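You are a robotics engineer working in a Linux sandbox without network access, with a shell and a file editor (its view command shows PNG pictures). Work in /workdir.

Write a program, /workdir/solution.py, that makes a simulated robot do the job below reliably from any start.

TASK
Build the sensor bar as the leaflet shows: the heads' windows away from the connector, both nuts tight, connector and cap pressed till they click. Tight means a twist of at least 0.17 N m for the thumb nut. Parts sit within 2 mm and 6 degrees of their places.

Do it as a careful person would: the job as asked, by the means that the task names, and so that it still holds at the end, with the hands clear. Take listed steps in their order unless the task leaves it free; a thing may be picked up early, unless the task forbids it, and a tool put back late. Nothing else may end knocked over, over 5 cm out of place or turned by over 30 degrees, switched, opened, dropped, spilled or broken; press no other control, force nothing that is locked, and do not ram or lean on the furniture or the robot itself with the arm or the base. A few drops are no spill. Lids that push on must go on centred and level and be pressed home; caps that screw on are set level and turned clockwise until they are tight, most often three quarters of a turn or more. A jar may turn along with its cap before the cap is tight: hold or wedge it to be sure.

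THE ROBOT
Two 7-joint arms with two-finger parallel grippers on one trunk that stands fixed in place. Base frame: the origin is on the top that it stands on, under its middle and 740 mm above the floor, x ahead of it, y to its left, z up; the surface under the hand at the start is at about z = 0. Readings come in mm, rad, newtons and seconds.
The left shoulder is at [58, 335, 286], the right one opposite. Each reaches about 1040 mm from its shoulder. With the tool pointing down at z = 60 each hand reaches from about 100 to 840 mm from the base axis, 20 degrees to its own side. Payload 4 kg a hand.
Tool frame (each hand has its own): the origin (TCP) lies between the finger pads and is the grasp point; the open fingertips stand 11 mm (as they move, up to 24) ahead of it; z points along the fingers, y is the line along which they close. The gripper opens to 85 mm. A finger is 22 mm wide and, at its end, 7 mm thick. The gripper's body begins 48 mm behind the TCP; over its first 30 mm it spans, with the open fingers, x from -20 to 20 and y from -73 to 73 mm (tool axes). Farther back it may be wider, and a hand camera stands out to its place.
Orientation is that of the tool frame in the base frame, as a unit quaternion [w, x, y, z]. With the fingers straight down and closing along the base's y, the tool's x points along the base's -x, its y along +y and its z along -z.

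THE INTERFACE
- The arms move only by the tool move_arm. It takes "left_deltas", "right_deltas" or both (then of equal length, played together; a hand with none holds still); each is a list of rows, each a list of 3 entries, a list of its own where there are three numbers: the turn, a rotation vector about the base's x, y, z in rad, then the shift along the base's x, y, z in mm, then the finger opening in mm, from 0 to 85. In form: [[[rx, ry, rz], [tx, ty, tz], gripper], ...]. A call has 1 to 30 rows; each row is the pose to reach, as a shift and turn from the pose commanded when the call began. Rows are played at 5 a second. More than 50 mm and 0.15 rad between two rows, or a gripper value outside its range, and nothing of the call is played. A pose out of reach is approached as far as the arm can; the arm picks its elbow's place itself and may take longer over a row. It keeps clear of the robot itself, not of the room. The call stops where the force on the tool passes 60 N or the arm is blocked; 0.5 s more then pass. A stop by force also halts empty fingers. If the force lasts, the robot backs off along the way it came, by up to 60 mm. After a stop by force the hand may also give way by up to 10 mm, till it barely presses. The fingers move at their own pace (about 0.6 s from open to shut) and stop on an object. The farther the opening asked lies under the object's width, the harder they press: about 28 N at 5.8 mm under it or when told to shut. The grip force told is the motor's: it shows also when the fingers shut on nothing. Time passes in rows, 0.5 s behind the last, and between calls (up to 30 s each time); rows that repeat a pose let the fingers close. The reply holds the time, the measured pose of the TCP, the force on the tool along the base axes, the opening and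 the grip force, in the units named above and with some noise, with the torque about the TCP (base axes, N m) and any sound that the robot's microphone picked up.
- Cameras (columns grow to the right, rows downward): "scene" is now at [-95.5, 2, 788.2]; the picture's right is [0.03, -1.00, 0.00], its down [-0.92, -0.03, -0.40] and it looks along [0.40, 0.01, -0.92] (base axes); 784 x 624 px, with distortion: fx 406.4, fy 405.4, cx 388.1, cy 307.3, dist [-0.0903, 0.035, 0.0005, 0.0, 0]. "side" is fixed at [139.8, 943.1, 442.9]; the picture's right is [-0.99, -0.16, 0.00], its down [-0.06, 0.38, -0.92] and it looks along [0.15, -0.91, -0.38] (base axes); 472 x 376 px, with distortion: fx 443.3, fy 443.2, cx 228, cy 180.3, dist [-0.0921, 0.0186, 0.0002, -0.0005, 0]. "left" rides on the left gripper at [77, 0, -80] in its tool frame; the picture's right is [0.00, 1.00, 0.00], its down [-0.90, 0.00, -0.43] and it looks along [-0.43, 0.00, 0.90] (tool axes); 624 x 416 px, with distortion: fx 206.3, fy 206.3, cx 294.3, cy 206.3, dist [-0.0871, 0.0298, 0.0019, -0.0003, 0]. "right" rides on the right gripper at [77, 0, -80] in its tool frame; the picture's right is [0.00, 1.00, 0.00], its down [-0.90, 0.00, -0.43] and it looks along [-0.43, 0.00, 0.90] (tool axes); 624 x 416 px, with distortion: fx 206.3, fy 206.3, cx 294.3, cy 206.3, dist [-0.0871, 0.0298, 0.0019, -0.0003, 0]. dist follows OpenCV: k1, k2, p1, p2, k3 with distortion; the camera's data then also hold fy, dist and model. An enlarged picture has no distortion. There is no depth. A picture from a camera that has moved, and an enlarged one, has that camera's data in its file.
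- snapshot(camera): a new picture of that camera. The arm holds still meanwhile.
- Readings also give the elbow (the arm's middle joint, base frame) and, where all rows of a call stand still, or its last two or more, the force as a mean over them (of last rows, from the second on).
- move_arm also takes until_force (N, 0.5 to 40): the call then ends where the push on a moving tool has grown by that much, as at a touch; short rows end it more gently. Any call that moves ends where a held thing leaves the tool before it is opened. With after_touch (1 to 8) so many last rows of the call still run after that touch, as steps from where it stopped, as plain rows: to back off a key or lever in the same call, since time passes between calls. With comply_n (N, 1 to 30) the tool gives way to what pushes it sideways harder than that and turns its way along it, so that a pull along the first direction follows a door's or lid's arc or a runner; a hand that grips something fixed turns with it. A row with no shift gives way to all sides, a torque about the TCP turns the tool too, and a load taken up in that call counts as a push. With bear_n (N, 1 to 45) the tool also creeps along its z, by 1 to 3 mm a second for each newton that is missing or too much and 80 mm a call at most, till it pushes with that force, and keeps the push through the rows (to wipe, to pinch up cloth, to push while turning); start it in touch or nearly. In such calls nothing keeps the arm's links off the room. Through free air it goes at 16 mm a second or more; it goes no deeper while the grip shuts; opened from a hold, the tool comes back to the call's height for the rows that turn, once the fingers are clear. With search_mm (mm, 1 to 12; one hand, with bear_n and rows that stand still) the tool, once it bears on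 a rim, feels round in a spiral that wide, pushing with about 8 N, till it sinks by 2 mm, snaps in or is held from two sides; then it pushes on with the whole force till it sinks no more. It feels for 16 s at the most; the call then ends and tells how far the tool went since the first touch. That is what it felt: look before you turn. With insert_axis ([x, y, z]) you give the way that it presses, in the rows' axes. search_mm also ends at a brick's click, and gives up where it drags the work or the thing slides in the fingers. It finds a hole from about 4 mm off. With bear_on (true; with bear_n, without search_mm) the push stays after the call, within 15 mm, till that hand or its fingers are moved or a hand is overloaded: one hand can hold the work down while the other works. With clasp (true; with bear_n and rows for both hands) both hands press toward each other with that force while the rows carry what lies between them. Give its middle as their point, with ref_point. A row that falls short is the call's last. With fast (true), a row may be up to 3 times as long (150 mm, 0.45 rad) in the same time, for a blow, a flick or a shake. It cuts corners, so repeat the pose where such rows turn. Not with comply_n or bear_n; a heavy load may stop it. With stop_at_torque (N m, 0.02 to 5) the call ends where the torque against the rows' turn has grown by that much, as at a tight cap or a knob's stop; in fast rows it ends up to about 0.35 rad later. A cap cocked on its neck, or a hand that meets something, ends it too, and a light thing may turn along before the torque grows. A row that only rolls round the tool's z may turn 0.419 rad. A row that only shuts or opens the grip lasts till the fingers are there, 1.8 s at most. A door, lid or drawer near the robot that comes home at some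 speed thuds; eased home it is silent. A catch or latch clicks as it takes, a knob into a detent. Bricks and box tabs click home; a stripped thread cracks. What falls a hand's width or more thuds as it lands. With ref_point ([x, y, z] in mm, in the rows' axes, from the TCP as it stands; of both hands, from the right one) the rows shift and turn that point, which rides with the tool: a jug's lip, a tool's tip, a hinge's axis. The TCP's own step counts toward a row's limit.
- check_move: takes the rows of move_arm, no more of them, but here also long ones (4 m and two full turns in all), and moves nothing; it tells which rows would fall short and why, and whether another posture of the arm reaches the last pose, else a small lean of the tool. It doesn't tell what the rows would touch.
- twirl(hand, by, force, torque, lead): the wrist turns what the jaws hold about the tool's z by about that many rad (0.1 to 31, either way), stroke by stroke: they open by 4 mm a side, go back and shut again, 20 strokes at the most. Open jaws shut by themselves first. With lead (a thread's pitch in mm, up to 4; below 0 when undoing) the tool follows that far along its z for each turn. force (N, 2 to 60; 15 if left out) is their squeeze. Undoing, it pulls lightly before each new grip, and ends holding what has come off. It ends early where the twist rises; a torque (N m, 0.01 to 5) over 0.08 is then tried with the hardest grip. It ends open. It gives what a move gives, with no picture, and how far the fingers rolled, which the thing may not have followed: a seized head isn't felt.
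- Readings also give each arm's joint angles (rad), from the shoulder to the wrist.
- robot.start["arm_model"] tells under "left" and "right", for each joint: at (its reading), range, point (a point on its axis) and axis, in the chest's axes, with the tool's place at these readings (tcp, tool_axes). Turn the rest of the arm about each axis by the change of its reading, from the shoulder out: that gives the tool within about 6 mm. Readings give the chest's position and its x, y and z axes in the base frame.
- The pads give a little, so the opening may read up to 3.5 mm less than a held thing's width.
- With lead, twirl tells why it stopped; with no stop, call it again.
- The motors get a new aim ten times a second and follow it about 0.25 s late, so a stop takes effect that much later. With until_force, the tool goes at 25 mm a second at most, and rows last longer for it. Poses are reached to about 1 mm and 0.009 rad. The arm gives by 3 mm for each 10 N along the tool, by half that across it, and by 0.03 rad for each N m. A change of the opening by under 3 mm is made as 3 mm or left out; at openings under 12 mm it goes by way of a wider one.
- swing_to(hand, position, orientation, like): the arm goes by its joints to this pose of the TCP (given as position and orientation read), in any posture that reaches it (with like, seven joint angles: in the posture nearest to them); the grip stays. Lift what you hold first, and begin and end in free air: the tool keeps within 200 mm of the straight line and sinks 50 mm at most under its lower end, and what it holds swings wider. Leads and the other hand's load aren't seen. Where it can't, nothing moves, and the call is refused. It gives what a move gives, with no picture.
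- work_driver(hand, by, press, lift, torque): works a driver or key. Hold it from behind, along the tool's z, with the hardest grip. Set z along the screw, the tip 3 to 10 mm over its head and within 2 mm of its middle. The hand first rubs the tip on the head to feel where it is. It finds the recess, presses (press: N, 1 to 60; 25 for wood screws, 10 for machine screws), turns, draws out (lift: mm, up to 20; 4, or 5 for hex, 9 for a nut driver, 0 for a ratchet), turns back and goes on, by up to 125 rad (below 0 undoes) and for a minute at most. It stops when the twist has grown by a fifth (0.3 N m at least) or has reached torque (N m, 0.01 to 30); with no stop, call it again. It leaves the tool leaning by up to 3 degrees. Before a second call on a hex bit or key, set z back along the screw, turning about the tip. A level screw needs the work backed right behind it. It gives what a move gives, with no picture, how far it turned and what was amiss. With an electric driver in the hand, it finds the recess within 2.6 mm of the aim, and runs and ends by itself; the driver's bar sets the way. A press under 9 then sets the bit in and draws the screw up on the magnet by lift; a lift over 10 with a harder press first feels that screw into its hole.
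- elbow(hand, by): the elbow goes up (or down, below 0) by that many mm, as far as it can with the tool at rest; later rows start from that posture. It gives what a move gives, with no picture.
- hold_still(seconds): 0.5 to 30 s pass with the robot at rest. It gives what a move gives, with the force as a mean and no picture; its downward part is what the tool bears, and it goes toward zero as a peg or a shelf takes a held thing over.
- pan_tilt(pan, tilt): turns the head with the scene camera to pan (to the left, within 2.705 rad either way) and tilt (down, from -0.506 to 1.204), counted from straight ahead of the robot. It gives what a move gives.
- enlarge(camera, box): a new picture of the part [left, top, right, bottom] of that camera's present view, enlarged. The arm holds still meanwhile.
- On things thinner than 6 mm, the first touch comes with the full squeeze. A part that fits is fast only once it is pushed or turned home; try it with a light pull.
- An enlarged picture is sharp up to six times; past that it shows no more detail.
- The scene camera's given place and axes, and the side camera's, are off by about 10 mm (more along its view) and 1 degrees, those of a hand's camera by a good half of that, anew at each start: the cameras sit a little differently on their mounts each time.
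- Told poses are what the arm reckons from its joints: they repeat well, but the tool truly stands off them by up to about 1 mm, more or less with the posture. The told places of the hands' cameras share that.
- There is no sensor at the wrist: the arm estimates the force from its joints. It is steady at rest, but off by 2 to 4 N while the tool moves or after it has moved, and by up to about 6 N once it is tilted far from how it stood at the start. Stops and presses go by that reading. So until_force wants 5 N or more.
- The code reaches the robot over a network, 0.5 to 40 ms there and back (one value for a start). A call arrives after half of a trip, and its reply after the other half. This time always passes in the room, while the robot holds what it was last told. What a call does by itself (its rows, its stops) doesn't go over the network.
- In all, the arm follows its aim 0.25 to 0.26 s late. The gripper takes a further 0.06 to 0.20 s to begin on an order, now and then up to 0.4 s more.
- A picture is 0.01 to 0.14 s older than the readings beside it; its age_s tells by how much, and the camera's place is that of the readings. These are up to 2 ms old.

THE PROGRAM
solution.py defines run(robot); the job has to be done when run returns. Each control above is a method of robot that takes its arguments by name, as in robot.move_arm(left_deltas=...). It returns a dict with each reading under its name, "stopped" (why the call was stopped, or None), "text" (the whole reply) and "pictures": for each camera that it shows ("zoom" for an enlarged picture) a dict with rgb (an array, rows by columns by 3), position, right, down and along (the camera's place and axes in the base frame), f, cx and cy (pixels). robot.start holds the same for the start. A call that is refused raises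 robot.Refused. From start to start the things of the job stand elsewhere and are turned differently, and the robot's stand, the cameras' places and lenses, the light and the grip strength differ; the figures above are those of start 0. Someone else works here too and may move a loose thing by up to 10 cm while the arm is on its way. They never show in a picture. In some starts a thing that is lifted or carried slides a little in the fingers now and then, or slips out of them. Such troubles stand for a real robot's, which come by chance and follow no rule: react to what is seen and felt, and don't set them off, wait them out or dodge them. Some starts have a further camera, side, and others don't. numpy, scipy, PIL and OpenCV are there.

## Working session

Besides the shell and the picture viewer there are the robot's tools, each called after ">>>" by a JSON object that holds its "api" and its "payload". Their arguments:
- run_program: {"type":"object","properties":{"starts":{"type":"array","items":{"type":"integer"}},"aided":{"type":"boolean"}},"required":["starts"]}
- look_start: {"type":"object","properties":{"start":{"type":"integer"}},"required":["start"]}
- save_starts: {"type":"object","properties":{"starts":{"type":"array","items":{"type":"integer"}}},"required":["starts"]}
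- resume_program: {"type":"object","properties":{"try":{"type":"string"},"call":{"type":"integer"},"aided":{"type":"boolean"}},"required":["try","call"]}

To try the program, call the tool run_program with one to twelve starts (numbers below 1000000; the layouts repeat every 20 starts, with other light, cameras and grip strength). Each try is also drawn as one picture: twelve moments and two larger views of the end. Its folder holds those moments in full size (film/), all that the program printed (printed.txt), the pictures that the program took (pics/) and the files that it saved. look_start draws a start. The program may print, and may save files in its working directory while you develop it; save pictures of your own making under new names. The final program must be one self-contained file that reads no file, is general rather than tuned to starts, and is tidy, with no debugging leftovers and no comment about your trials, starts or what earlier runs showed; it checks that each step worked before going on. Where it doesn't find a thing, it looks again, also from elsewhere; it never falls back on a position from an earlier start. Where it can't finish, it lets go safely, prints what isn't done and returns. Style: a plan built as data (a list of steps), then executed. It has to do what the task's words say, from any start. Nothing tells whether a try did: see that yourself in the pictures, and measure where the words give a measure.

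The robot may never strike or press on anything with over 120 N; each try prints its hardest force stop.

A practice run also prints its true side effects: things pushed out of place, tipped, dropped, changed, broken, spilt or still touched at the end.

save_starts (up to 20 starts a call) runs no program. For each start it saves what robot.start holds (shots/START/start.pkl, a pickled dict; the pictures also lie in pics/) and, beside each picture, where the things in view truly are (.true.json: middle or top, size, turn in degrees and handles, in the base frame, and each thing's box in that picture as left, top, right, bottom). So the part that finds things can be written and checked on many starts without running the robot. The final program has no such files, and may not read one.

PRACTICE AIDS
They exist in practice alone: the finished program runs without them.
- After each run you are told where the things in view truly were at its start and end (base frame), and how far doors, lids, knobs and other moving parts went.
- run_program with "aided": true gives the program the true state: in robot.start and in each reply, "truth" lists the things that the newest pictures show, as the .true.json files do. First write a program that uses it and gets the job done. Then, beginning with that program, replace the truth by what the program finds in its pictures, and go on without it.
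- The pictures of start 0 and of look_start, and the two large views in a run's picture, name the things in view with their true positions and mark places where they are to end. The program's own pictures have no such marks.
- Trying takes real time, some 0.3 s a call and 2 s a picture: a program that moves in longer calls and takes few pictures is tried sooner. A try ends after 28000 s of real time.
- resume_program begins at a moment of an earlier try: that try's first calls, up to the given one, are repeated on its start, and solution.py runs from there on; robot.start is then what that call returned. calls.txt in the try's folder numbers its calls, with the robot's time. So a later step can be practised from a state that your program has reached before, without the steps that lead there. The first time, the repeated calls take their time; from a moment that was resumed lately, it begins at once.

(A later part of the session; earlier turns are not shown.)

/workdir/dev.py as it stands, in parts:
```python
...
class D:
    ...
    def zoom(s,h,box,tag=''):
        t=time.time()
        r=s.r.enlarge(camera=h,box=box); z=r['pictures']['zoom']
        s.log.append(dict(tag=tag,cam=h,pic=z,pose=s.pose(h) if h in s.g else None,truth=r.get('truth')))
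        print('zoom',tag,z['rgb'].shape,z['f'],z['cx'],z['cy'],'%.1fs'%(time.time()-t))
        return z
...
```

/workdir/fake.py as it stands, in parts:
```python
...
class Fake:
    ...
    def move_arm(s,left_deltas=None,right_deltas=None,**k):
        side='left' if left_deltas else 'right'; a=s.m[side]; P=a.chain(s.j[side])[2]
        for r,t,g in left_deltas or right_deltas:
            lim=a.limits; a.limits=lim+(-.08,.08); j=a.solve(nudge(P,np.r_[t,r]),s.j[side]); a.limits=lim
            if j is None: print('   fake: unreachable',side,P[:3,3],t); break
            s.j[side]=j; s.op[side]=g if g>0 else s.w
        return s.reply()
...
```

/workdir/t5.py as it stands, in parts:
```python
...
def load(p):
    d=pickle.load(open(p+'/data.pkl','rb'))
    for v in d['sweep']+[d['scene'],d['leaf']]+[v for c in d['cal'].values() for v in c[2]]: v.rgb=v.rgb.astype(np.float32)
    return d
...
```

View /workdir/v/s.png

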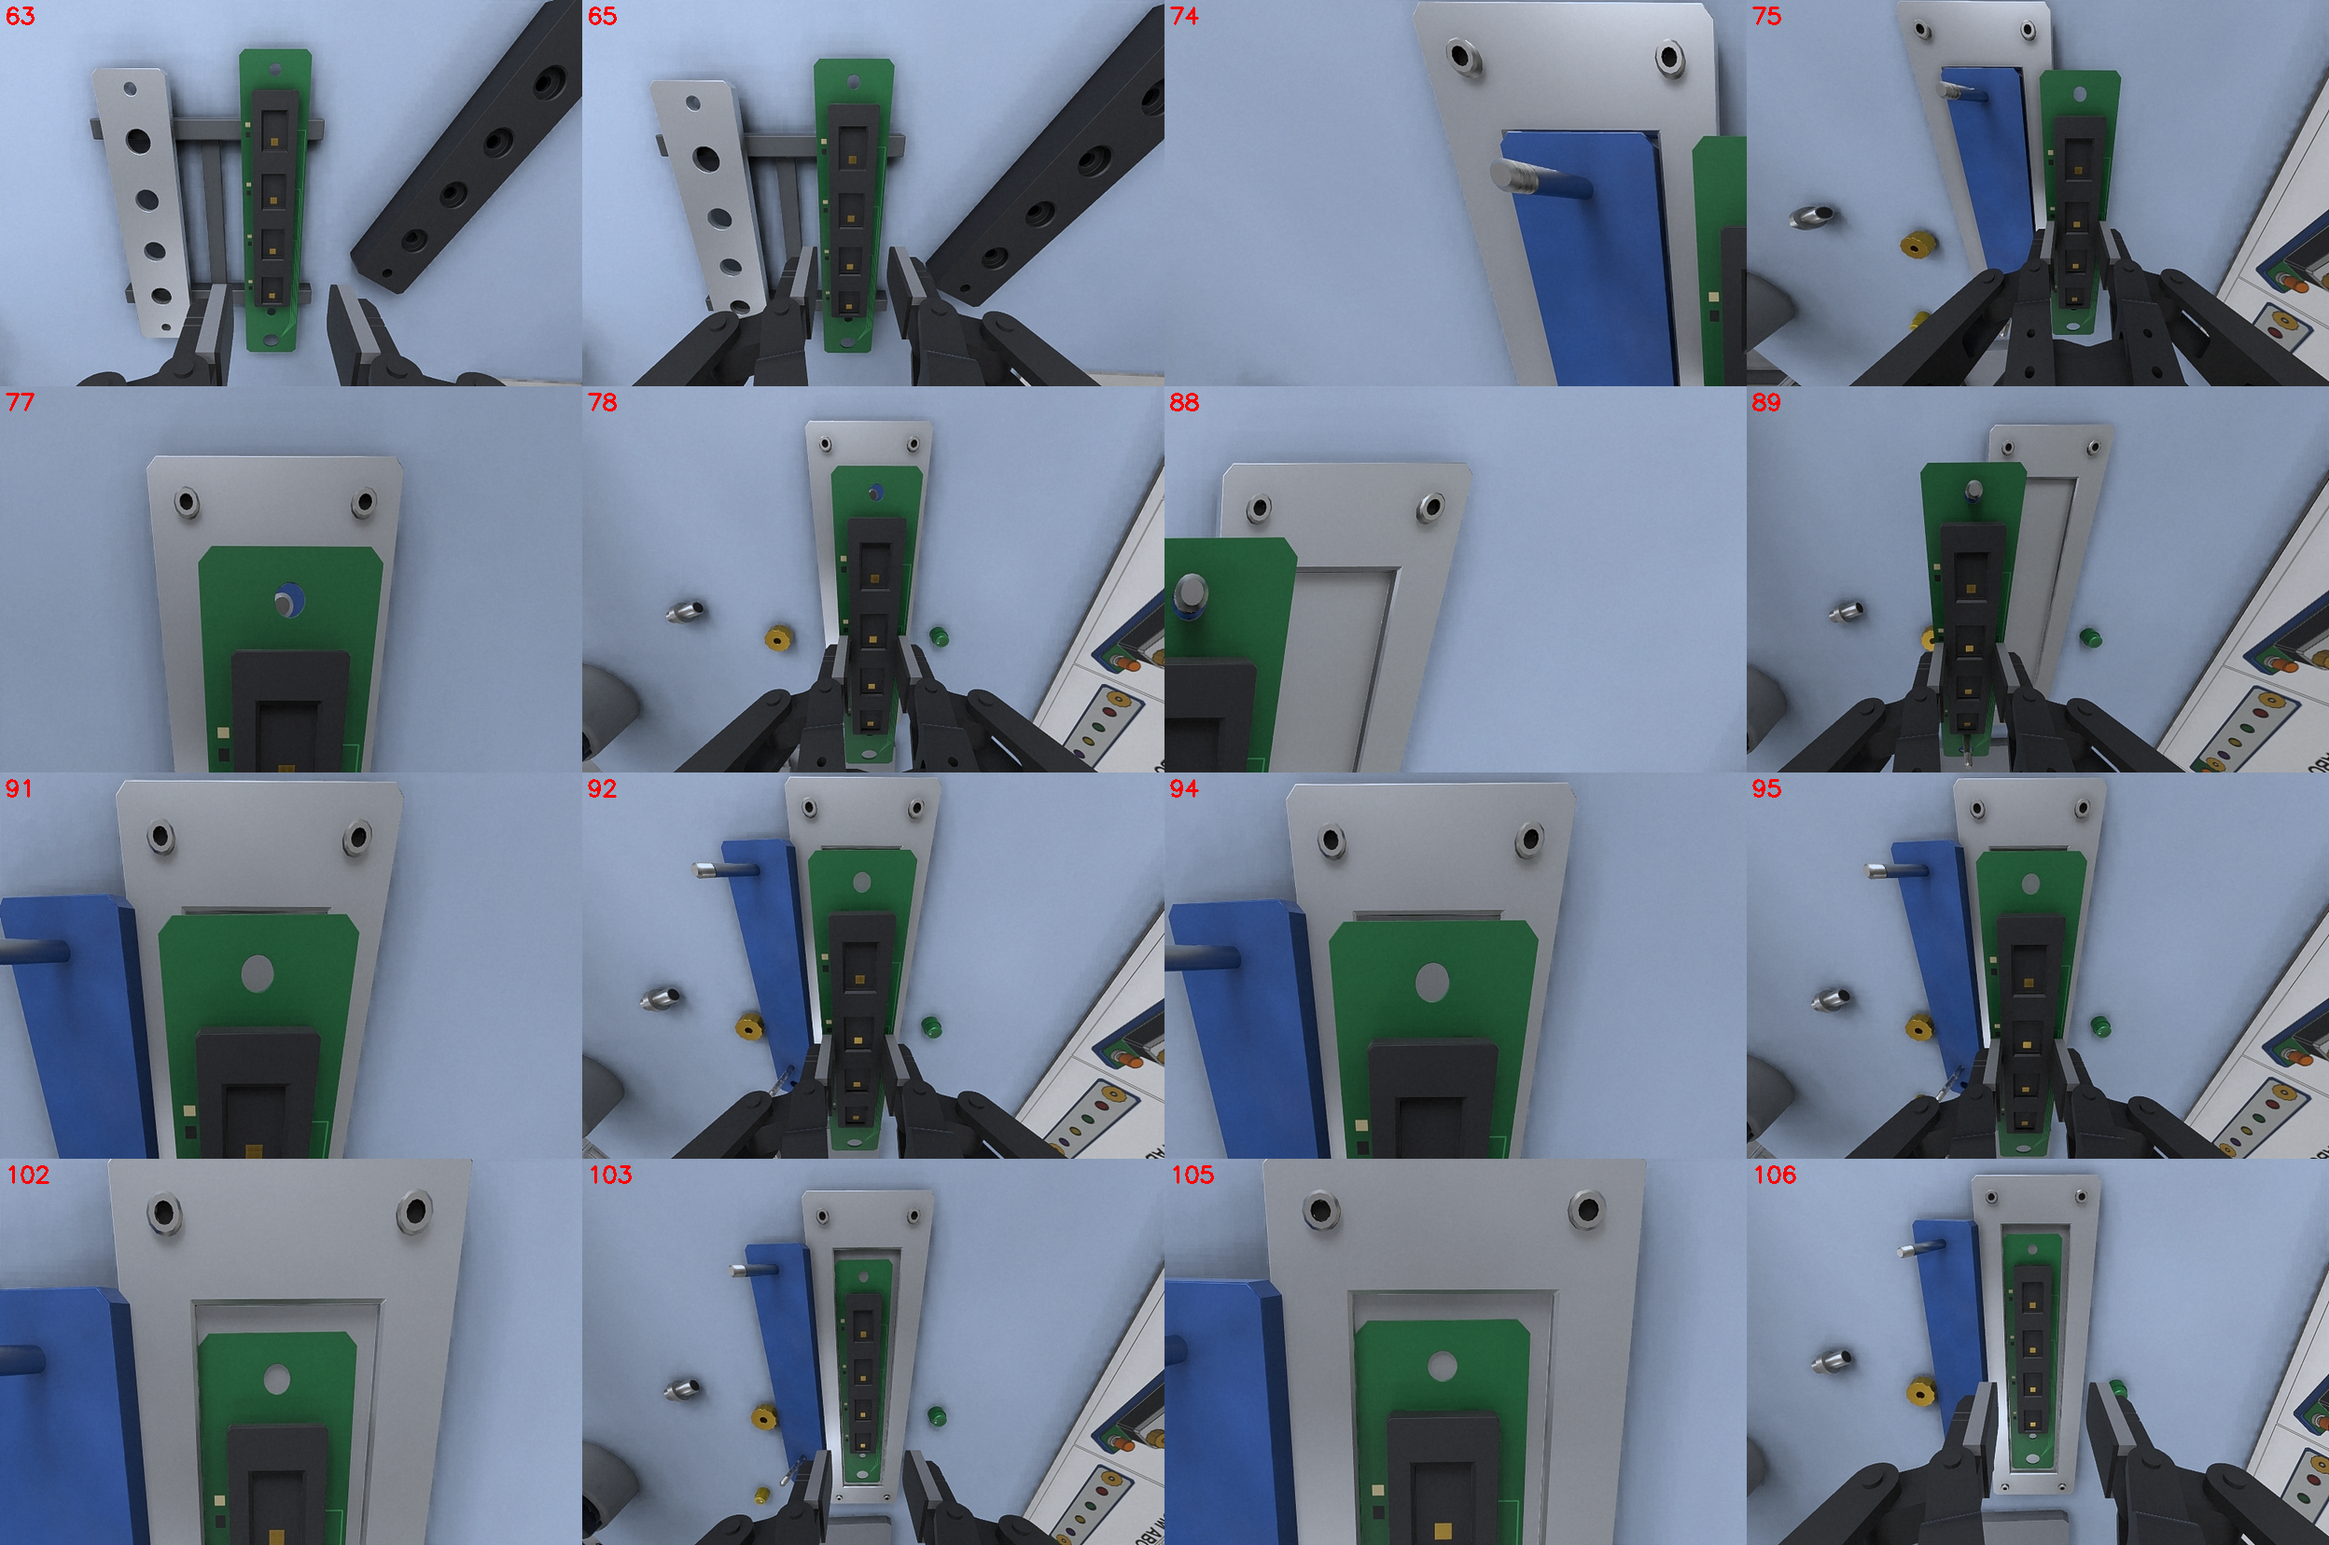

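```bash
cd /workdir; cat src/e_arm.py | sed -n '95,279p'; sed -n 1,154p src/d_kinds.py
```

```text
        for i, angle in enumerate(joints - self.zero):
            pivots[i], hinges[i] = axes @ self.pivots[i] + place, axes @ self.hinges[i]
            axes = axes @ rotation(self.hinges[i] * angle)
            place = pivots[i] - axes @ self.pivots[i]
        return pivots, hinges, frame(place, axes) @ self.end

    def solve(self, pose, seed):
        """Joint angles near the seed, with its elbow roll, that reach a pose; or None."""
        joints, free = np.array(seed, float), [0, 1, 3, 4, 5, 6]
        for _ in range(25):
            pivots, hinges, tool = self.chain(joints)
            miss = between(tool, pose) * (1, 1, 1, 300, 300, 300)
            if norm(miss) < 0.2:
                inside = (joints > self.limits[:, 0]) & (joints < self.limits[:, 1])
                return joints if inside.all() and abs(joints[5]) > 0.2 else None
            slope = np.c_[np.cross(hinges, tool[:3, 3] - pivots), 300 * hinges][free]
            step = np.linalg.solve(slope @ slope.T + 25 * np.eye(6), slope @ miss)
            joints[free] += step / max(1, 1.5 * abs(step[:5]).max())
            joints = (joints + np.pi) % (2 * np.pi) - np.pi
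        return None

    def postures(self, pose):
        """Joint angles that reach a pose with the elbow up and the wrist not turned over."""
        reach = carry(pose, (0, 0, -WRIST)) - self.foot - (0, 0, 286)
        if not 238 < norm(reach) < 728:
            return
        bend = np.arccos((reach @ reach - 421 ** 2 - 314 ** 2) / (2 * 421 * 314))
        lean = np.arccos(reach[2] / norm(reach)) - np.arcsin(314 * np.sin(bend) / norm(reach))
        swing = -self.outward * np.arctan2(reach[1], reach[0])
        for roll in (0, -0.5, 0.5, -1, 1):
            joints = self.solve(pose, [swing + roll / 2, lean, roll, bend, 0, 1, 0])
            if joints is not None and abs(joints[4]) < 1.8:
                yield joints

    def effort(self, joints):
        """How far a posture is from the present one, and from a plain one."""
        return norm((joints - self.joints) * (1, 1, 1, 1, 1, 1, 0.3)) + abs(joints[2])

    def links(self, joints):
        """Balls along the arm from the shoulder to the wrist, as x, y, z, radius."""
        pivots, _, tool = self.chain(joints)
        corners = [pivots[1], pivots[3], pivots[5], carry(tool, (0, 0, -200))]
        line = np.concatenate([np.linspace(a, b, n, endpoint=False)
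                               for a, b, n in zip(corners, corners[1:], (8, 7, 3))])
        return np.c_[line, np.r_[75, 68, np.full(5, 58), 62, 65, np.full(6, 52), 58, 50, 48]], tool

    def outline(self):
        """Points on the hand and its load in the tool's frame, and the room that each needs."""
        points, room = hand_points(self.opening)
        if self.load:
            load = skin(self.load.shape)
            points, room = np.r_[points, load], np.r_[room, np.full(len(load), 2.0)]
        return points, room

    # motion

    def ask(self, control, **arguments):
        try:
            return control(**arguments)
        except self.robot.Refused as why:
            raise NoWay(f"the robot has refused: {why}") from None

    def read(self, reply):
        w, x, y, z = reply[self.side + "_orientation"]
        self.pose = frame(self.bias + reply[self.side + "_position"],
                          Rotation.from_quat([x, y, z, w]).as_matrix())
        self.joints = np.array(reply[self.side + "_joint angles"])
        self.opening = reply[self.side + "_opening"]
        self.force = np.array(reply[self.side + "_force"])
        self.stopped, self.text = reply["stopped"], reply["text"]
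        self.clicked |= bool(re.search(r"heard:.*(snap|click)", self.text))

    def feel_load(self):
        if self.load and self.opening < self.held - 4:
            raise Trouble(f"the {self.load.name} has slipped out of the fingers")

    def play(self, steps, **how):
        """Plays steps from the aim; tells whether they ran to their end."""
        rows = [[list(step[3:]), list(step[:3]), float(self.order)] for step in steps]
        self.read(self.ask(self.robot.move_arm, **{self.side + "_deltas": rows}, **how))
        last = steps[-1]
        if self.stopped and "row's line" in self.stopped and norm(last[:3]) > 0:
            last = last * (between(self.aim, self.pose)[:3] @ last[:3]) / (last[:3] @ last[:3])
        self.aim = nudge(self.aim, last)
        miss = between(self.aim, self.pose)
        if norm(miss[:3]) > 3 or norm(miss[3:]) > 0.03:
            self.aim = self.pose
        elif not how:
            self.aim = nudge(self.aim, 0.3 * miss)
        self.feel_load()
        return not self.stopped

    def slide(self, pose, pace=30, **how):
        """Moves straight to a pose, `pace` mm a row; tells whether it got there."""
        step = between(self.aim, pose)
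        count = int(np.clip(np.ceil(norm(step[:3]) / pace), 1, 28))
        count = max(count, int(np.ceil(norm(step[3:]) / 0.12)))
        steps = [step * (i + 1) / count for i in range(count)]
        return self.play(steps + [step], **how) and apart(self.pose, pose) < 4

    def go(self, pose, pace=30, **how):
        if not (self.slide(pose, pace, **how) or not self.stopped and self.slide(pose, pace, **how)):
            raise Trouble(f"the {self.side} hand stopped short: {self.stopped}")

    def bear(self, force, **how):
        """Presses along the fingers with this force, then eases off."""
        self.play([np.zeros(6)] * 2, bear_n=force, **how)
        self.aim = self.pose @ shift(z=GIVE * max(0, -self.force @ self.pose[:3, 2] - 2))
        self.slide(self.pose)

    def grip(self, opening):
        self.order = opening
        self.play([np.zeros(6)] * 2)

    def release(self):
        """Opens the fingers and draws back."""
        self.load = None
        self.grip(self.held + 10)
        self.go(self.aim @ shift(z=-30), 10)
        self.go(shift(z=60) @ self.aim)

    def twirl(self, torque):
        """Turns the load clockwise by a few strokes; gives the twist at which it has stopped, or 0."""
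        self.read(self.ask(self.robot.twirl, hand=self.side, by=10, force=15, torque=torque, lead=PITCH))
        self.aim, stopped = self.pose, self.stopped or ""
        self.grip(self.held + 10)
        if "shut on nothing" in stopped:
            raise Trouble(f"the fingers have lost the {self.load.name}")
        slipped = re.search(r"at about ([\d.]+) N m", stopped)
        return torque if "rose to the torque" in stopped else float(slipped[1]) if slipped else 0

    def swings(self, postures):
        """Goes through these postures; tells whether the robot had a way to each."""
        for joints in postures:
            pose = self.chain(joints)[2]
            x, y, z, w = Rotation.from_matrix(pose[:3, :3]).as_quat()
            try:
                self.read(self.ask(self.robot.swing_to, hand=self.side, position=list(pose[:3, 3]),
                                   orientation=[w, x, y, z], like=list(joints)))
            except NoWay:
                return False
            self.aim = self.pose
            self.feel_load()
            if self.stopped:
                raise Trouble(f"the {self.side} arm was stopped: {self.stopped}")
        return True

    # pictures

    def look(self, points):
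        """An enlarged picture of these points."""
        box = box_around(self.robot.start["pictures"][self.side],
                         self.pose @ self.camera @ self.mount_error, points)
        view = View(self.ask(self.robot.enlarge, camera=self.side, box=box)["pictures"]["zoom"],
                    self.mount_error, self.gains)
        view.tool = view.told @ inv(self.camera)
        view.bias = self.bias + view.tool[:3, 3] - self.pose[:3, 3]
        change = 0.5 * (view.bias - self.bias)
        self.bias = self.bias + change
        self.pose, self.aim = frame(change) @ self.pose, frame(change) @ self.aim
        view.blinds = [solid.moved(view.tool) for solid in hand_solids(self.opening)]
        return view

    def place_camera(self, views):
        """Corrects the camera's place on the hand by the part of these views' bias that turns with the tool."""
        slopes = [np.c_[view.tool[:3, :3], np.eye(3)] for view in views] + [0.3 * np.eye(6)[3:]]
        biases = [view.bias for view in views] + [np.zeros(3)]
        offset = np.linalg.lstsq(np.concatenate(slopes), np.concatenate(biases), rcond=None)[0][:3]
        if norm(offset) > 1.1:
            self.camera = frame(offset) @ self.camera


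def box_around(lens, camera, points):
    """The part of a camera's plain picture that shows these points."""
    size = np.array(lens["rgb"].shape[1::-1])
    local = carry(inv(camera), points)
    flat = np.clip(local[:, :2] / np.maximum(local[:, 2:], 1), -1.7, 1.7)
    square = np.minimum((flat ** 2).sum(1, keepdims=True), 3.5)
    k1, k2 = lens.get("dist", (0, 0))[:2]
    pixels = flat * (1 + k1 * square + k2 * square ** 2) * lens["f"] + (lens["cx"], lens["cy"])
    low = np.clip(pixels.min(0) - 4, 0, size - 40)
    high = np.clip(pixels.max(0) + 4, low + 10, size)
    grow = np.maximum(size / 7 - (high - low), 0) / 2
    return [int(edge) for edge in np.r_[np.maximum(low - grow, 0), np.minimum(high + grow, size)]]



# ---------------------------------------------------------------- kinds of things

UPRIGHT, UPSIDE_DOWN = np.eye(4), turn(x=np.pi)
ON_SIDE, ON_END = turn(x=np.pi / 2), turn(y=np.pi / 2)
ROUND = [(UPRIGHT, 0), (ON_SIDE, 180), (inv(ON_SIDE), 180), (UPSIDE_DOWN, 0)]
BOXY = [(rest, 360) for rest in (UPRIGHT, UPSIDE_DOWN, ON_SIDE, inv(ON_SIDE), ON_END, inv(ON_END))]
# Ways to lean on something, for long, round and boxy things.
LEANING = [(turn(x=roll * DEG) @ turn(y=pitch * DEG), 360) for roll, pitch in
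           ((0, 5), (0, -5), (0, 11), (0, -11), (0, 18), (0, -18), (22, 0), (-22, 0))]
ROUND_LEANING = [(turn(x=tilt * DEG), 360) for tilt in (22, 45, 68, 112, 135, 158)]
BOXY_LEANING = [(turn(x=30 * DEG) @ turn(z=yaw * DEG) @ rest, 360)
                for rest, _ in BOXY for yaw in (0, 90, 180, 270)]
OFFSETS = (0, 4, -4, 7, -7)                 # how far off a thing's middle the fingers may sit
LYING = (3, 3, 0.15, 0.003, 0.003, 0.1)     # how unsure the pose of a thing on a level is


@dataclass
class Kind:
    """What a thing looks like, how it may lie, and how it is taken."""
    shape: Shape
    rests: list             # ways to lie, each with the turn in degrees that repeats it
    level: float = 0        # the height that it is laid out at
    hold: tuple = None      # the fingertips' height on it, and its width there
    tipping: float = 0.6    # the fingertips' height on it when it has been stood up
    offsets: tuple = OFFSETS
    sure: float = 0.72      # the support, from close by, that leaves no doubt of it
    hue: float = None

    def __post_init__(self):
        self.size = np.ptp(self.shape.points, axis=0).max()
        self.middle = (self.shape.points.min(0) + self.shape.points.max(0)) / 2
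        self.repeat = self.rests[0][1]
        self.long = bool(self.size > 100)
        self.all_rests = self.rests + ([] if self.long else BOXY_LEANING if self.repeat else ROUND_LEANING)

    def lying(self, rest):
        """A resting pose with the middle over the origin and the lowest point on it."""
        x, y, _ = carry(rest, self.middle)
        return shift(-x, -y, -carry(rest, self.shape.points)[:, 2].min()) @ rest

    def poses(self, rest, grain):
        step = min(15, 4 * grain / self.size / DEG)
        return [turn(z=yaw * DEG) @ self.lying(rest[0]) for yaw in np.arange(0, max(rest[1], 1), step)]


def lens_kind(shade, hue):
    return Kind(lens_shape(shade), ROUND, hold=(9.4, 13), tipping=-3.3, sure=0.8, hue=hue)


KINDS = {
    "baffle": Kind(BAFFLE, [(UPRIGHT, 180)] + LEANING[::2], hold=(4, 40),
                   offsets=(0, 12, -12, 24, -24), sure=0.62),
    "board": Kind(BOARD, [(UPRIGHT, 360)] + LEANING, 12, hold=(2.6, 26), offsets=(0, 12, -12)),
    "cover": Kind(COVER, [(UPRIGHT, 180)] + LEANING[::2], 12, hold=(1, 40), offsets=(0, 12, -12), sure=0.62),
    "tray": Kind(TRAY, [(UPRIGHT, 360)]),
    "head": Kind(HEAD, BOXY, 19, hold=(4.5, 13), tipping=-1, sure=1.15),
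    "red lens": lens_kind(RED, 0),
    "green lens": lens_kind(GREEN, 143),
    "yellow lens": lens_kind(YELLOW, 53),
    "purple lens": lens_kind(PURPLE, 261),
    "nut": Kind(NUT, ROUND, hold=(6, 24), offsets=(0,), sure=1.2, hue=39),
    "cap": Kind(CAP, ROUND, hold=(2, 17), sure=1, hue=25),
    "connector": Kind(CONNECTOR, ROUND + [(turn(x=105.4 * DEG), 360)], hold=(14.2, 12), sure=0.68),
}


@dataclass(eq=False)
class Thing:
    """A loose thing, and where it was last seen."""
    name: str
    pose: np.ndarray

    @property
    def kind(self):
        return KINDS[self.name]

    @property
    def shape(self):
        return self.kind.shape.moved(self.pose)

    @property
    def middle(self):
        return carry(self.pose, self.kind.middle)

    @property
    def level(self):
        return self.shape.points[:, 2].min()

    @property
    def upright(self):
        return self.pose[2, 2] > 0.7


def has_hue(colours, hue):
    hsv = cv2.cvtColor(colours / 255, cv2.COLOR_RGB2HSV)
    return (hsv[..., 1] > 0.3) & (abs((hsv[..., 0] - hue + 180) % 360 - 180) < 8)


def coloured(kind, pose, view):
    """Whether the picture has the thing's own colour inside its outline."""
    points = edges(kind.shape, pose, view.pose[:3, 3], 2)[0]
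    points = 0.7 * points + 0.3 * carry(pose, kind.middle)
    points = points[view.shows(points)]
    columns, rows = np.round(view.project(points)).astype(int).T
    return len(points) > 0 and has_hue(view.plain[None, rows, columns], kind.hue).mean() > 0.5


def spot(kind, view, place, half, level, rests, keep):
    """Rough poses of a kind of thing at this level, within `half` of a place, with scores."""
    if kind.hue is not None and has_hue(view.plain[::2, ::2], kind.hue).sum() < 10:
        return []
    grain = 3.0 if kind.long else 1.5 if max(half) > 20 else 0.7
    floor = shift(place[0], place[1], level)
    plane = floor @ shift(z=kind.middle[2])
    found = []
    for rest in rests:
        poses = [floor @ pose for pose in kind.poses(rest, grain)]
        found += match(kind.shape, poses, view, plane, half, grain, keep)
    return [(score, pose) for score, pose in found
            if score > 0.3 and view.shows(carry(pose, [kind.middle]))[0]
            and (kind.hue is None or coloured(kind, pose, view))]


def refine(thing, views, reach=4):
    """The fit of a thing as it is thought to lie or, if that is clearly better, tilted or raised."""
    plain = fit(thing.kind.shape, thing.pose, views, LYING, reach)
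    free = fit(thing.kind.shape, plain.pose, views, (4, 4, 4, 0.12, 0.12, 0.1), reach + 2 * thing.kind.long)
    lifted = np.array([replace(thing, pose=found.pose).shape.points[:, 2] for found in (plain, free)])
    lifted = lifted[1] - lifted[0]
    possible = -1.5 < replace(thing, pose=free.pose).level - thing.level < 5 and 2 < abs(lifted).max() < 15
    return free if possible and free.score > 0.45 and free.support > 1.15 * plain.support else plain


def confirm(kind, rough, views, count=1):
    """The best few fits among rough poses, each for a thing of its own."""
    fits = []
    for score, pose in sorted(rough, key=lambda item: -item[0])[:40]:
        seeing = [view for view in views if view.shows(carry(pose, kind.shape.points)).mean() > 0.3]
        if seeing:
            tilt = 0.12 * (abs(pose[2, :3]).max() < 0.95)      # only a thing that leans may lean more or less
            found = fit(kind.shape, pose, seeing, (3, 3, 0.5, tilt, tilt, 0.1), 5 if kind.long else 2.5)
            was, now = (carry(one, kind.shape.points)[:, 2].min() for one in (pose, found.pose))
            found.pose[2, 3] += was - now
            detail = max(1, seeing[0].scale(pose[:3, 3]))
            found.support = (score + detail * found.support) / (1 + detail) + 0.03 * (pose[2, 2] > 0.7)
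            fits.append(found)
    best = []
    for found in sorted(fits, key=SUPPORT, reverse=True):
        middle = carry(found.pose, kind.middle)
        if found.support > 0.42 and all(norm(middle - carry(other.pose, kind.middle)) > 12 for other in best):
            best.append(found)
    return best[:count]
```

```bash
cd /workdir; cat src/c_vision.py; cat > solution.py <<'E'
def run(robot):
    print(robot.start["text"])
    r = robot.enlarge(camera="left", box=[150, 50, 450, 330])
    r = robot.snapshot(camera="scene")
    r = robot.move_arm(left_deltas=[[[0,0,0],[0,0,0],0]]*3)
    print(r["text"])
    r = robot.move_arm(left_deltas=[[[0,0,0],[0,0,0],0]]*16, bear_n=10, search_mm=2)
    print(r["text"])
    r = robot.enlarge(camera="left", box=[150, 50, 450, 330])
E
```

```text
# ---------------------------------------------------------------- vision

class View:
    """An undistorted picture with its camera's pose, and bodies that block the sight."""

    def __init__(self, picture, mount_error, gains=1):
        axes = np.stack([picture[name] for name in ("right", "down", "along")], 1)
        self.told = frame(picture["position"], Rotation.from_matrix(axes).as_matrix())
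        self.pose = self.told @ mount_error
        self.f, self.middle = picture["f"], np.array([picture["cx"], picture["cy"]])
        self.plain = np.float32(picture["rgb"] * gains)
        grey = self.plain.mean(2, keepdims=True)
        self.rgb = grey + (self.plain - grey) * 170 / (grey + 20)       # as colourful in shadow as in light
        self.blinds = []

    def behind(self, solids):
        """This view with more bodies in the way."""
        view = copy.copy(self)
        view.blinds = self.blinds + list(solids)
        return view

    def project(self, points):
        local = (points - self.pose[:3, 3]) @ self.pose[:3, :3]
        return self.middle + self.f * local[..., :2] / np.maximum(local[..., 2:], 1)

    def shows(self, points, border=3):
        pixels = self.project(points)
        size = np.array(self.rgb.shape[1::-1])
        seen = ((pixels > border) & (pixels < size - 1 - border)).all(-1)
        for solid in self.blinds:
            if seen.any() and self.overlaps(solid, pixels[seen]):
                seen[seen] = ~solid.hides(self.pose[:3, 3], points[seen], 1.0)
        return seen

    def overlaps(self, solid, pixels):
        outline = self.project(solid.points)
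        return ((outline.min(0) < pixels.max(0) + 10) & (outline.max(0) > pixels.min(0) - 10)).all()

    def scale(self, points):
        """Pixels per mm at these points."""
        return self.f / np.maximum((points - self.pose[:3, 3]) @ self.pose[:3, 2], 1)

    def sample(self, pixels, blur=0):
        image = cv2.GaussianBlur(self.rgb, (0, 0), blur) if blur > 0.4 else self.rgb
        return cv2.remap(image, pixels.astype(np.float32), None, cv2.INTER_LINEAR,
                         borderMode=cv2.BORDER_REPLICATE)

    def flat(self, plane, half, grain):
        """The picture laid on a plane: its colours, and where they are valid."""
        a, b = np.meshgrid(*(np.arange(-int(h / grain), int(h / grain) + 1) * grain for h in half))
        points = carry(plane, np.stack([a, b, 0 * a], -1))
        coarse = points[1::3, 1::3]
        valid = np.uint8(self.shows(coarse.reshape(-1, 3), 5)).reshape(coarse.shape[:2])
        valid = cv2.resize(valid, a.shape[::-1], interpolation=cv2.INTER_NEAREST)
        return self.sample(self.project(points), 0.4 * grain * self.scale(plane[:3, 3])), valid


def edges(shape, pose, eye, spacing, fine=False):
    """Points on the lines that an eye sees of a shape, their tangents and shades.

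    Seen from the eye, a line has its inside to the left of its tangent.
    """
    eye = carry(inv(pose), eye)
    lines = [(line, shade) for line, shade in shape.marks if abs(unit(eye - line[0])[2]) > 0.35]
    lines += [(line, ANY) for line, normals in shape.creases
              if fine and (normals @ unit(eye - line[0]) > 0.1).all()]
    for solid in shape.solids:
        if solid.shade is not None:
            rays = solid.points - eye
            back = -unit(rays.mean(0))
            across = unit(np.cross(back, np.eye(3)[np.argmin(abs(back))]))
            flat = rays @ np.c_[across, np.cross(back, across)] / -(rays @ back)[:, None]
            lines.append((solid.points[ConvexHull(flat).vertices], solid.shade))
    found = []
    for line, shade in lines:
        sides = np.diff(line if len(line) == 2 else np.r_[line, line[:1]], axis=0)
        ends = np.cumsum(norm(sides, axis=1))
        count = max(2 * min(len(sides), 4), int(ends[-1] / spacing))
        along = (np.arange(count) + 0.5) * ends[-1] / count
        side = np.searchsorted(ends, along)
        tangents = unit(sides[side])
        points = line[side] + sides[side] - tangents * (ends[side] - along)[:, None]
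        found.append(np.c_[points, tangents, np.tile(shade, (count, 1))])
    found = np.concatenate(found)
    for solid in shape.solids:
        alike = solid.shade is not None and solid.shade.any() and (found[:, 6:] == solid.shade).all(1)
        ends = found[:, :3] + (found[:, :3] - eye) * np.reshape(alike, (-1, 1))
        found = found[~solid.hides(eye, ends, -0.15)]
    return carry(pose, found[:, :3]), found[:, 3:6] @ pose[:3, :3].T, found[:, 6:]


def support(agreement, length, shape):
    """What edges of this length say for a shape: like their agreement, but more edges say more."""
    return 0.3 + (agreement - 0.3) * length / shape.girth


def measure(shape, pose, view, reach):
    """Looks for a shape's edges within `reach` of where the pose puts them.

    Gives the edge points, how a shift of each moves its edge, the edges' offsets
    (mm), how clear they are (0 to 1), and the length of edge that each stands for.
    """
    spacing = np.clip(8 / view.scale(pose[:3, 3]), shape.girth / 700, shape.girth / 220)
    points, tangents, shades = edges(shape, pose, view.pose[:3, 3], spacing, view.scale(pose[:3, 3]) > 1.7)
    seen = view.shows(points)
    points, tangents, shades = points[seen], tangents[seen], shades[seen]
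    if len(points) == 0:
        return points, points, *np.zeros((3, 0))
    pixels, scale = view.project(points), view.scale(points)
    strokes = (view.project(points + 0.1 * tangents) - pixels) / 0.1
    along, length = unit(strokes), spacing * norm(strokes, axis=1) / scale
    outward = np.c_[-along[:, 1], along[:, 0]]
    pitch = np.maximum(reach * scale, 3) / 12
    steps = np.arange(-16, 17)
    comb = pixels[:, None] + outward[:, None] * (pitch[:, None] * steps)[..., None]
    profile = np.mean([view.sample(comb + along[:, None] * side) for side in (-1.5, 0, 1.5)], 0)
    width = max(1.0, 0.9 / np.median(pitch))
    fall = -2.5 * width * gaussian_filter1d(profile, width, axis=1, order=1, mode="nearest")
    contrast = np.where(shades.any(1)[:, None], (fall * shades[:, None]).sum(2), norm(fall, axis=2))
    left, mid, right = contrast[:, :-2], contrast[:, 1:-1], contrast[:, 2:]
    merit = np.where((mid >= left) & (mid > right), mid, 0) * np.exp(-(steps[1:-1] / 11) ** 2)
    best = np.arange(len(points)), merit.argmax(1)
    left, mid, right = left[best], mid[best], right[best]
    place = steps[1:-1][best[1]] + 0.5 * (right - left) / np.maximum(2 * mid - left - right, 1e-6)
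    clear = np.where(merit[best] > 0, mid ** 2 / (mid ** 2 + 12 ** 2), 0)
    slant = ((pixels - view.middle) * outward).sum(1) / view.f
    pull = np.c_[outward, -slant] @ view.pose[:3, :3].T
    return points, pull, np.where(clear > 0, place * pitch / scale, 0), clear, length


@dataclass
class Fit:
    pose: np.ndarray
    score: float            # the share of the visible edges that the pictures bear out
    support: float          # the measure for comparing poses


SCORE, SUPPORT = operator.attrgetter("score"), operator.attrgetter("support")


def fit(shape, guess, views, slack, reach=3.0, axes=np.eye(3)):
    """The pose near `guess` that lays a shape's edges on those in the pictures.

    slack: how unsure the guess is, in three shifts and three turns about `axes`.
    """
    basis = np.kron(np.eye(2), axes) * np.asarray(slack, float)
    state = np.zeros(6)
    grain = min(1 / view.scale(guess[:3, 3]) for view in views)
    least = max(0.4, 2 * grain)
    for span in np.geomspace(max(reach, least), least, 6):
        pose = nudge(guess, basis @ state)
        points, pull, offset, clear, length = map(np.concatenate, zip(
            *(measure(shape, pose, view, span) for view in views)))
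        if len(points) < 12:
            return Fit(guess, 0.0, 0.0)
        slope = np.c_[pull, np.cross(points - pose[:3, 3], pull)] @ basis
        trust = 30 * len(views) / max(len(points), 100) / max(0.06, 0.3 * grain) ** 2
        step = np.zeros(6)
        for _ in range(5):
            miss = offset - slope @ step
            weight = trust * clear / (1 + (miss / (0.35 * span)) ** 2) ** 2
            step = np.linalg.solve(slope.T * weight @ slope + np.eye(6),
                                   slope.T * weight @ offset - state)
        state += step
    score = np.average(clear * (abs(offset - slope @ step) < max(0.35, grain)), weights=length)
    return Fit(nudge(guess, basis @ state), score, support(score, length.sum() / len(views) ** 0.5, shape))


def match(shape, poses, view, plane, half, grain, keep=1):
    """Slides a shape, in each of these poses, over a plane by up to `half` either way.

    Gives the best places as (support, pose).
    """
    eye = carry(inv(plane), view.pose[:3, 3])
    spacing = max(shape.girth / 60, grain)

    def cast(points):
        rays = carry(inv(plane), points) - eye
        return (eye - rays * eye[2] / rays[:, 2:])[:, :2] / grain

    stencils = []
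    for pose in poses:
        points, tangents, shades = edges(shape, pose, view.pose[:3, 3], spacing, grain < 1)
        along = (cast(points + 0.1 * tangents) - cast(points)) @ (1, 1j)
        inward = np.round(np.angle(along * 1j) / (15 * DEG)).astype(int) % 24
        stencils.append((np.round(cast(points)).astype(int), inward, shades))
    rim = max(abs(places).max() for places, _, _ in stencils) + 1
    steps = (np.array(half) / grain).astype(int)
    image, valid = view.flat(plane, (steps + rim + 0.5) * grain, grain)
    image = cv2.GaussianBlur(image, (0, 0), 0.8)
    rise = (cv2.Sobel(image, -1, 1, 0) + 1j * cv2.Sobel(image, -1, 0, 1)) * valid[..., None] / 3

    @functools.cache
    def slopes(shade):
        if any(shade):
            slope = rise @ np.float32(shade)
            return slope / np.sqrt(abs(slope) ** 2 + 10 ** 2)
        return (rise ** 2).sum(2) / ((abs(rise) ** 2).sum(2) + 10 ** 2)

    @functools.cache
    def response(shade, inward):
        angle = inward * 15 * DEG * (1 if any(shade) else 2)
        return np.float32((slopes(shade) * np.exp(-1j * angle)).real)

    wide, high = 2 * steps + 1
    scores = np.zeros((len(poses), high, wide), np.float32)
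    for score, (places, inward, shades) in zip(scores, stencils):
        for (a, b), way, shade in zip((places + rim).tolist(), inward.tolist(), shades.tolist()):
            score += response(tuple(shade), way)[b:b + high, a:a + wide]
        score[:] = support(score / len(places), len(places) * spacing, shape)
    best = scores.max(0)
    rows, columns = np.nonzero(best == maximum_filter(best, size=int(10 / grain) | 1))
    found = []
    for index in np.argsort(-best[rows, columns])[:keep]:
        b, a = rows[index], columns[index]
        slide = plane[:3, :2] @ ((a, b) - steps) * grain
        found.append((float(best[b, a]), frame(slide) @ poses[scores[:, b, a].argmax()]))
    return found
```

>>> {"api": "resume_program", "payload": {"try": "060_start902", "call": 81}}

```text
start 902: the program ran to its end; ended at 226 s after 5 calls; force stops 0; side effects: sb board is still touched; picture: runs/061_start902/film.png
truly, at the start (base frame, mm): circuit board middle [348.0, 443.0, 17.0], turned -86.0 degrees; light baffle middle [465.0, 495.0, 12.0], turned 63.0 degrees; cover plate middle [267.0, 443.0, 16.0], turned -86.0 degrees; sensor head middle [210.0, -122.0, 24.0], turned -88.0 degrees; red lens middle [468.0, -248.0, 8.0], turned -103.0 degrees; sensor head middle [212.0, -172.0, 24.0], turned -88.0 degrees; green lens middle [386.0, 78.0, 8.0], turned 66.0 degrees; sensor head middle [214.0, -222.0, 24.0], turned -88.0 degrees; yellow lens middle [193.0, -33.0, 8.0], turned 11.0 degrees; sensor head middle [216.0, -272.0, 24.0], turned -88.0 degrees; purple lens middle [448.0, -137.0, 8.0], turned -39.0 degrees; thumb nut middle [399.0, -381.0, 7.0], turned 6.0 degrees; thumb nut middle [230.0, 80.0, 7.0], turned -129.0 degrees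; round connector middle [152.0, 109.0, 10.0], turned 20.0 degrees; connector cap middle [187.0, -352.0, 7.0], turned -73.0 degrees; leaflet middle [623.0, 97.0, 133.0], turned -90.0 degrees
truly, at the end (base frame, mm): circuit board middle [315.0, 99.0, 24.0], turned -90.0 degrees; light baffle middle [465.0, 495.0, 12.0], turned 63.0 degrees; cover plate middle [267.0, 443.0, 16.0], turned -86.0 degrees; sensor head middle [210.0, -122.0, 24.0], turned -88.0 degrees; red lens middle [468.0, -248.0, 8.0], turned -103.0 degrees; sensor head middle [212.0, -172.0, 24.0], turned -88.0 degrees; green lens middle [386.0, 78.0, 8.0], turned 66.0 degrees; sensor head middle [214.0, -222.0, 24.0], turned -88.0 degrees; yellow lens middle [193.0, -33.0, 8.0], turned 11.0 degrees; sensor head middle [216.0, -272.0, 24.0], turned -88.0 degrees; purple lens middle [448.0, -137.0, 8.0], turned -39.0 degrees; thumb nut middle [399.0, -381.0, 7.0], turned 6.0 degrees; thumb nut middle [230.0, 80.0, 7.0], turned -129.0 degrees; round connector middle [152.0, 109.0, 10.0], turned 20.0 degrees; connector cap middle [187.0, -352.0, 7.0], turned -73.0 degrees; bar base middle [315.0, 100.0, 34.0], turned -90.0 degrees
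_force: [1.4, -0.4, -1.4]
right_moment: [-0.03, 0.17, 0.06]
right_opening: 85.1
right_grasp_force: 0.0
right_joint angles: [-1.909, 0.3, 0.049, 1.749, -0.014, 1.096, -0.382]
right_elbow: [12.8, -446.1, 688.1]
left joints allow a turn about the tool's z of: [6.283, -2.094]
chest position: [0.2, -0.2, 285.7]
chest axes: [[1.0, 0.0, 0.0], [0.0, 1.0, 0.0], [0.0, 0.0, 1.0]]
head pan, tilt: [0.0, 1.162]
stopped in row 15 (left hand): the force on the tool changed by as much as was asked; the commanded pose now lies on the row's line, as far along as the tool got
clock: 220.9
left_position: [314.9, 115.4, 68.8]
left_orientation: [0.009, 0.708, 0.706, -0.002]
left_force: [0.4, -4.6, -1.6]
left_mean force: [0.22, -4.07, -1.65]
left_moment: [0.35, -0.06, 0.07]
left_opening: 26.0
left_grasp_force: 28.2
left_joint angles: [0.724, 0.468, 0.042, 2.222, -0.058, 0.435, -2.203]
left_elbow: [206.0, 208.1, 661.0]
right_position: [-87.7, -705.1, 233.3]
right_orientation: [0.0, -0.387, 0.922, 0.002]
right_force: [1.4, -0.4, -1.4]
right_mean force: [1.37, -0.36, -1.4]
right_moment: [-0.03, 0.18, 0.06]
right_opening: 85.1
right_grasp_force: 0.0
right_joint angles: [-1.909, 0.3, 0.049, 1.749, -0.014, 1.096, -0.382]
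right_elbow: [12.8, -446.1, 688.1]
left joints allow a turn about the tool's z of: [6.283, -2.094]
chest position: [0.2, -0.2, 285.7]
chest axes: [[1.0, 0.0, 0.0], [0.0, 1.0, 0.0], [0.0, 0.0, 1.0]]
head pan, tilt: [0.0, 1.162]
clock: 226.4
left_position: [314.5, 117.0, 45.5]
left_orientation: [0.04, 0.706, 0.706, -0.036]
left_force: [0.2, -1.3, -1.3]
left_mean force: [-0.25, -1.29, 3.15]
left_moment: [0.16, -0.13, 0.19]
left_opening: 26.0
left_grasp_force: 28.8
left_joint angles: [0.536, 0.525, -0.103, 2.292, -0.131, 0.26, -2.066]
left_elbow: [244.0, 227.1, 650.2]
right_position: [-87.7, -705.1, 233.3]
right_orientation: [0.0, -0.387, 0.922, 0.002]
right_force: [1.3, -0.4, -1.3]
right_mean force: [1.37, -0.38, -1.45]
right_moment: [-0.03, 0.17, 0.06]
right_opening: 85.1
right_grasp_force: 0.1
right_joint angles: [-1.909, 0.3, 0.049, 1.749, -0.014, 1.096, -0.382]
right_elbow: [12.8, -446.1, 688.1]
left joints allow a turn about the tool's z of: [6.283, -2.094]
the left tool went since the first touch: [-0.2, 1.4, -23.0]
chest position: [0.2, -0.2, 285.7]
chest axes: [[1.0, 0.0, 0.0], [0.0, 1.0, 0.0], [0.0, 0.0, 1.0]]
head pan, tilt: [0.0, 1.162]
stopped in row 16 (left hand): it sank and bears again, or is held from two sides; the commanded pose is now the measured one
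```

```bash
cd /workdir; cp core.py solution.py; sed -n 60,168p src/b_shapes.py; sed -n 55,94p src/e_arm.py; ls runs/061_start902/pics; python - <<'E'
import pickle,numpy as np
s=pickle.load(open('/workdir/shots/2/start.pkl','rb'))
for j in s['arm_model']['left']['joints'] if 'joints' in s['arm_model']['left'] else []: print(j)
E
```

```text
    def distance(self, points):
        """How far outside the points are, at least."""
        return (self.planes[:, :3] @ points.T + self.planes[:, 3:]).max(0)


def in_sight(eye, place, solids, margin):
    """Whether the line of sight keeps this far from the solids, but for those that are close by the place."""
    return not any(solid.distance(place[None])[0] > 1.5 * margin and solid.hides(eye, place[None], margin)[0]
                   for solid in solids)


def slab(length, width, low, high, shade=None, x=0, y=0, corner=0.01):
    return Solid(np.r_[oblong(length, width, low, x, y, corner),
                       oblong(length, width, high, x, y, corner)], shade)


def lathed(rings, shade=None, x=0, y=0):
    return Solid(np.concatenate([circle(radius, z, x, y) for z, radius in rings]), shade)


def round_creases(*rings):
    return [(circle(radius, z), np.zeros((0, 3))) for z, radius in rings]


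def box_creases(length, width, low, high):
    corners = np.array(list(itertools.product((-1, 1), repeat=3)))
    half, middle = np.array([length, width, high - low]) / 2, (0, 0, (low + high) / 2)
    return [(np.array([a, b]) * half + middle, np.diag(a)[a == b])
            for a, b in itertools.combinations(corners, 2) if (a == b).sum() == 2]


@dataclass
class Shape:
    """Convex bodies with the lines that show on them."""
    solids: list
    marks: list = field(default_factory=list)       # closed lines, with their inside's shade
    creases: list = field(default_factory=list)     # fine lines, with the normals of their faces

    def moved(self, pose):
        return Shape([solid.moved(pose) for solid in self.solids],
                     [(carry(pose, line), shade) for line, shade in self.marks],
                     [(carry(pose, line), normals @ pose[:3, :3].T) for line, normals in self.creases])

    def __add__(self, other):
        return Shape(self.solids + other.solids, self.marks + other.marks, self.creases + other.creases)

    def points(self):
        return np.concatenate([solid.points for solid in self.solids])

    def girth(self):
        """About the length of its outline."""
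        return 3 * np.ptp(self.points, axis=0).max()


# The bar's frame: x along it toward the connector, from midway between the studs.
STUDS, SEATS, POCKETS, SOCKET = (-82, 82), (-54, -18, 18, 54), (-50, -14, 22, 58), 110
BASE_TOP, STUD_TOP, PITCH = 19, 60, 1

PLATE = Shape(
    [slab(280, 80, 0, 15, x=15, corner=3)],
    [(circle(1.95, 18, 15 + x, y), DARK) for x in (-128, 128) for y in (-28, 28)]
    + [(oblong(280, 80, 15, 15, corner=3), ANY)])
BASE = Shape(
    [Solid(np.r_[oblong(224.6, 46.4, 15, 15), oblong(222, 44, BASE_TOP, 15, corner=3)], unit(BLUE / 2 + DARK))]
    + [lathed([(BASE_TOP, 3), (STUD_TOP - 2, 3), (STUD_TOP, 2)], x=x) for x in STUDS],
    [(circle(6.3, BASE_TOP, SOCKET), DARK)])
JIG = PLATE + BASE                  # the base has a little play in the plate
TRAY = Shape([slab(220, 170, 0, 12.4, -BLUE, corner=6), slab(190, 8, 12.4, 19, y=-58)],
             [(circle(6.5, 12.4, 30, 58), DARK)])
RACK = Shape([slab(12, 140, 0, 12, DARK, x) for x in (-60, 60)] + [slab(120, 12, 0, 3.5, DARK)])
LEAFLET = Shape([slab(420, 297, -2, 0, LIGHT, y=148.5).moved(shift(z=6) @ turn(x=60 * DEG)),
                 Solid([(x, y, z) for x in (-209, 209) for y, z in ((3, 0), (150, 258), (193, 0))])])
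BOARD = Shape(
    [slab(214, 40, 0, 2, GREEN, x=15, corner=3), slab(143.6, 26, 2, 10.3, -GREEN, corner=1)],
    [(circle(3.3, 2, x), -GREEN) for x in STUDS] + [(circle(6.25, 2, SOCKET), -GREEN)]
    + [(oblong(23.4, 15.4, 10.3, x), DARK) for x in POCKETS])
BAFFLE = Shape(
    [slab(184, 40, 0, 24, DARK, corner=3)],
    [(circle(3.5, 24, x), 2 * DARK) for x in STUDS] + [(circle(8.6, 24, x), 2 * DARK) for x in SEATS])
COVER = Shape(
    [slab(184, 40, 0, 8, ANY, corner=3)],
    [(circle(3.5, 8, x), DARK) for x in STUDS] + [(circle(7.25, 8, x), ANY) for x in SEATS])
HEAD = Shape(
    [Solid(np.concatenate([oblong(19.9, 11.9, z) for z in (0, 10)]
                          + [oblong(21, 13, z, corner=0.55) for z in (0.55, 9.45)]), ANY)],
    [(oblong(8.85, 8.25, 10.1, -4), DARK), (oblong(6.25, 5.8, 10.1, -4), unit(BLUE / 2 + LIGHT)),
     (oblong(7.5, 6.3, 10.1, 5.55, -2.45), ANY)],
    box_creases(20.5, 12.5, 0.25, 9.8))
CONNECTOR = Shape(
    [lathed([(0, 5), (1, 6), (8.5, 6)], STEEL), lathed([(8.5, 9.5), (13.6, 9.5)], STEEL),
     lathed([(13.6, 5.8), (27, 5.8), (28, 5)], STEEL)],
    [(circle(4.5, 28), DARK)],
    round_creases((0, 5), (8.5, 9.5), (13.6, 9.5)))
NUT = Shape(
    [lathed([(3, 11.6), (14, 11.6)], BRASS), lathed([(0, 7), (3, 7)], BRASS)],
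    [(circle(3.55, 14), DARK), (circle(3.55, 0)[::-1], DARK)],
    round_creases((0, 7), (3, 11.6), (14, 11.6)))
CAP = Shape(
    [lathed([(0, 8.5), (13, 8.5), (14, 7.6)], ORANGE)],
    [(circle(6.3, 0)[::-1], DARK)],
    round_creases((0, 8.5), (14, 7.6)))


def lens_shape(shade):
    return Shape([lathed([(0, 8.1), (8.5, 8.1)], shade), lathed([(8.5, 6.6), (15.1, 6.6), (16, 5.7)], shade)],
                 [(circle(4.7, 16), 2 * DARK)])

def above(point, yaw, lean=0):
    """The tool at a point, pointing down, its camera toward yaw + 180 degrees and raised by lean."""
    return frame(point) @ turn(z=yaw) @ DOWN @ turn(y=lean)


class Arm:
    """One arm with its hand and camera."""

    def __init__(self, robot, side):
        self.robot, self.side = robot, side
        self.outward = 1 if side == "left" else -1
        model = robot.start["arm_model"][side]
        chest = frame(robot.start["chest position"], np.transpose(robot.start["chest axes"]))
        self.zero = np.array(model["at"])
        self.limits = np.array(model["range"]) + (0.1, -0.1)
        self.limits[3] = 0.3, model["range"][3][1] - 0.05
        self.pivots = carry(chest, model["point"])
        self.hinges = unit(np.array(model["axis"]) @ chest[:3, :3].T)
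        self.end = chest @ frame(model["tcp"], np.transpose(model["tool_axes"]))
        self.foot = self.pivots[0] * (1, 1, 0)
        self.camera = CAMERA        # the camera's told pose in the tool's frame
        self.mount_error = np.eye(4)
        self.bar = None             # the bar's pose by this arm's reckoning
        self.gains = 1              # the camera's colour balance
        self.load = None            # the thing in the fingers, with its pose in the tool's frame
        self.held = 0               # the opening that the load was taken with
        self.taken = None           # the load's pose as it was taken, or has slid to
        self.lean = 0               # the lean with which the tool is to set it down
        self.clicked = False        # whether something has been heard to snap in
        self.bias = np.zeros(3)     # from the told TCP to where the camera's data put it
        self.order = OPEN           # the opening that was last asked for
        self.read(robot.start)
        self.aim = self.pose        # the pose that was last asked for

    # kinematics

    def chain(self, joints):
        """The joints' places and axes, and the tool's pose, at these angles."""
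        axes, place = np.eye(3), np.zeros(3)
        pivots, hinges = np.empty((7, 3)), np.empty((7, 3))
104_zoom.json
104_zoom.png
105_scene.json
105_scene.png
108_zoom.json
108_zoom.png
```

```bash
cd /workdir; export OMP_NUM_THREADS=1 OPENBLAS_NUM_THREADS=1; python - <<'E'
import cv2,glob,numpy as np
fs=sorted(glob.glob('/workdir/runs/061_start902/pics/*zoom.png'))[-2:]
ims=[cv2.imread(f) for f in fs]; print(fs,[i.shape for i in ims])
cv2.imwrite('/workdir/v/s.png',np.hstack([cv2.resize(i,None,fx=1.5,fy=1.5) for i in ims]))
E
```

```text
['/workdir/runs/061_start902/pics/104_zoom.png', '/workdir/runs/061_start902/pics/108_zoom.png'] [(414, 624, 3), (414, 624, 3)]
```

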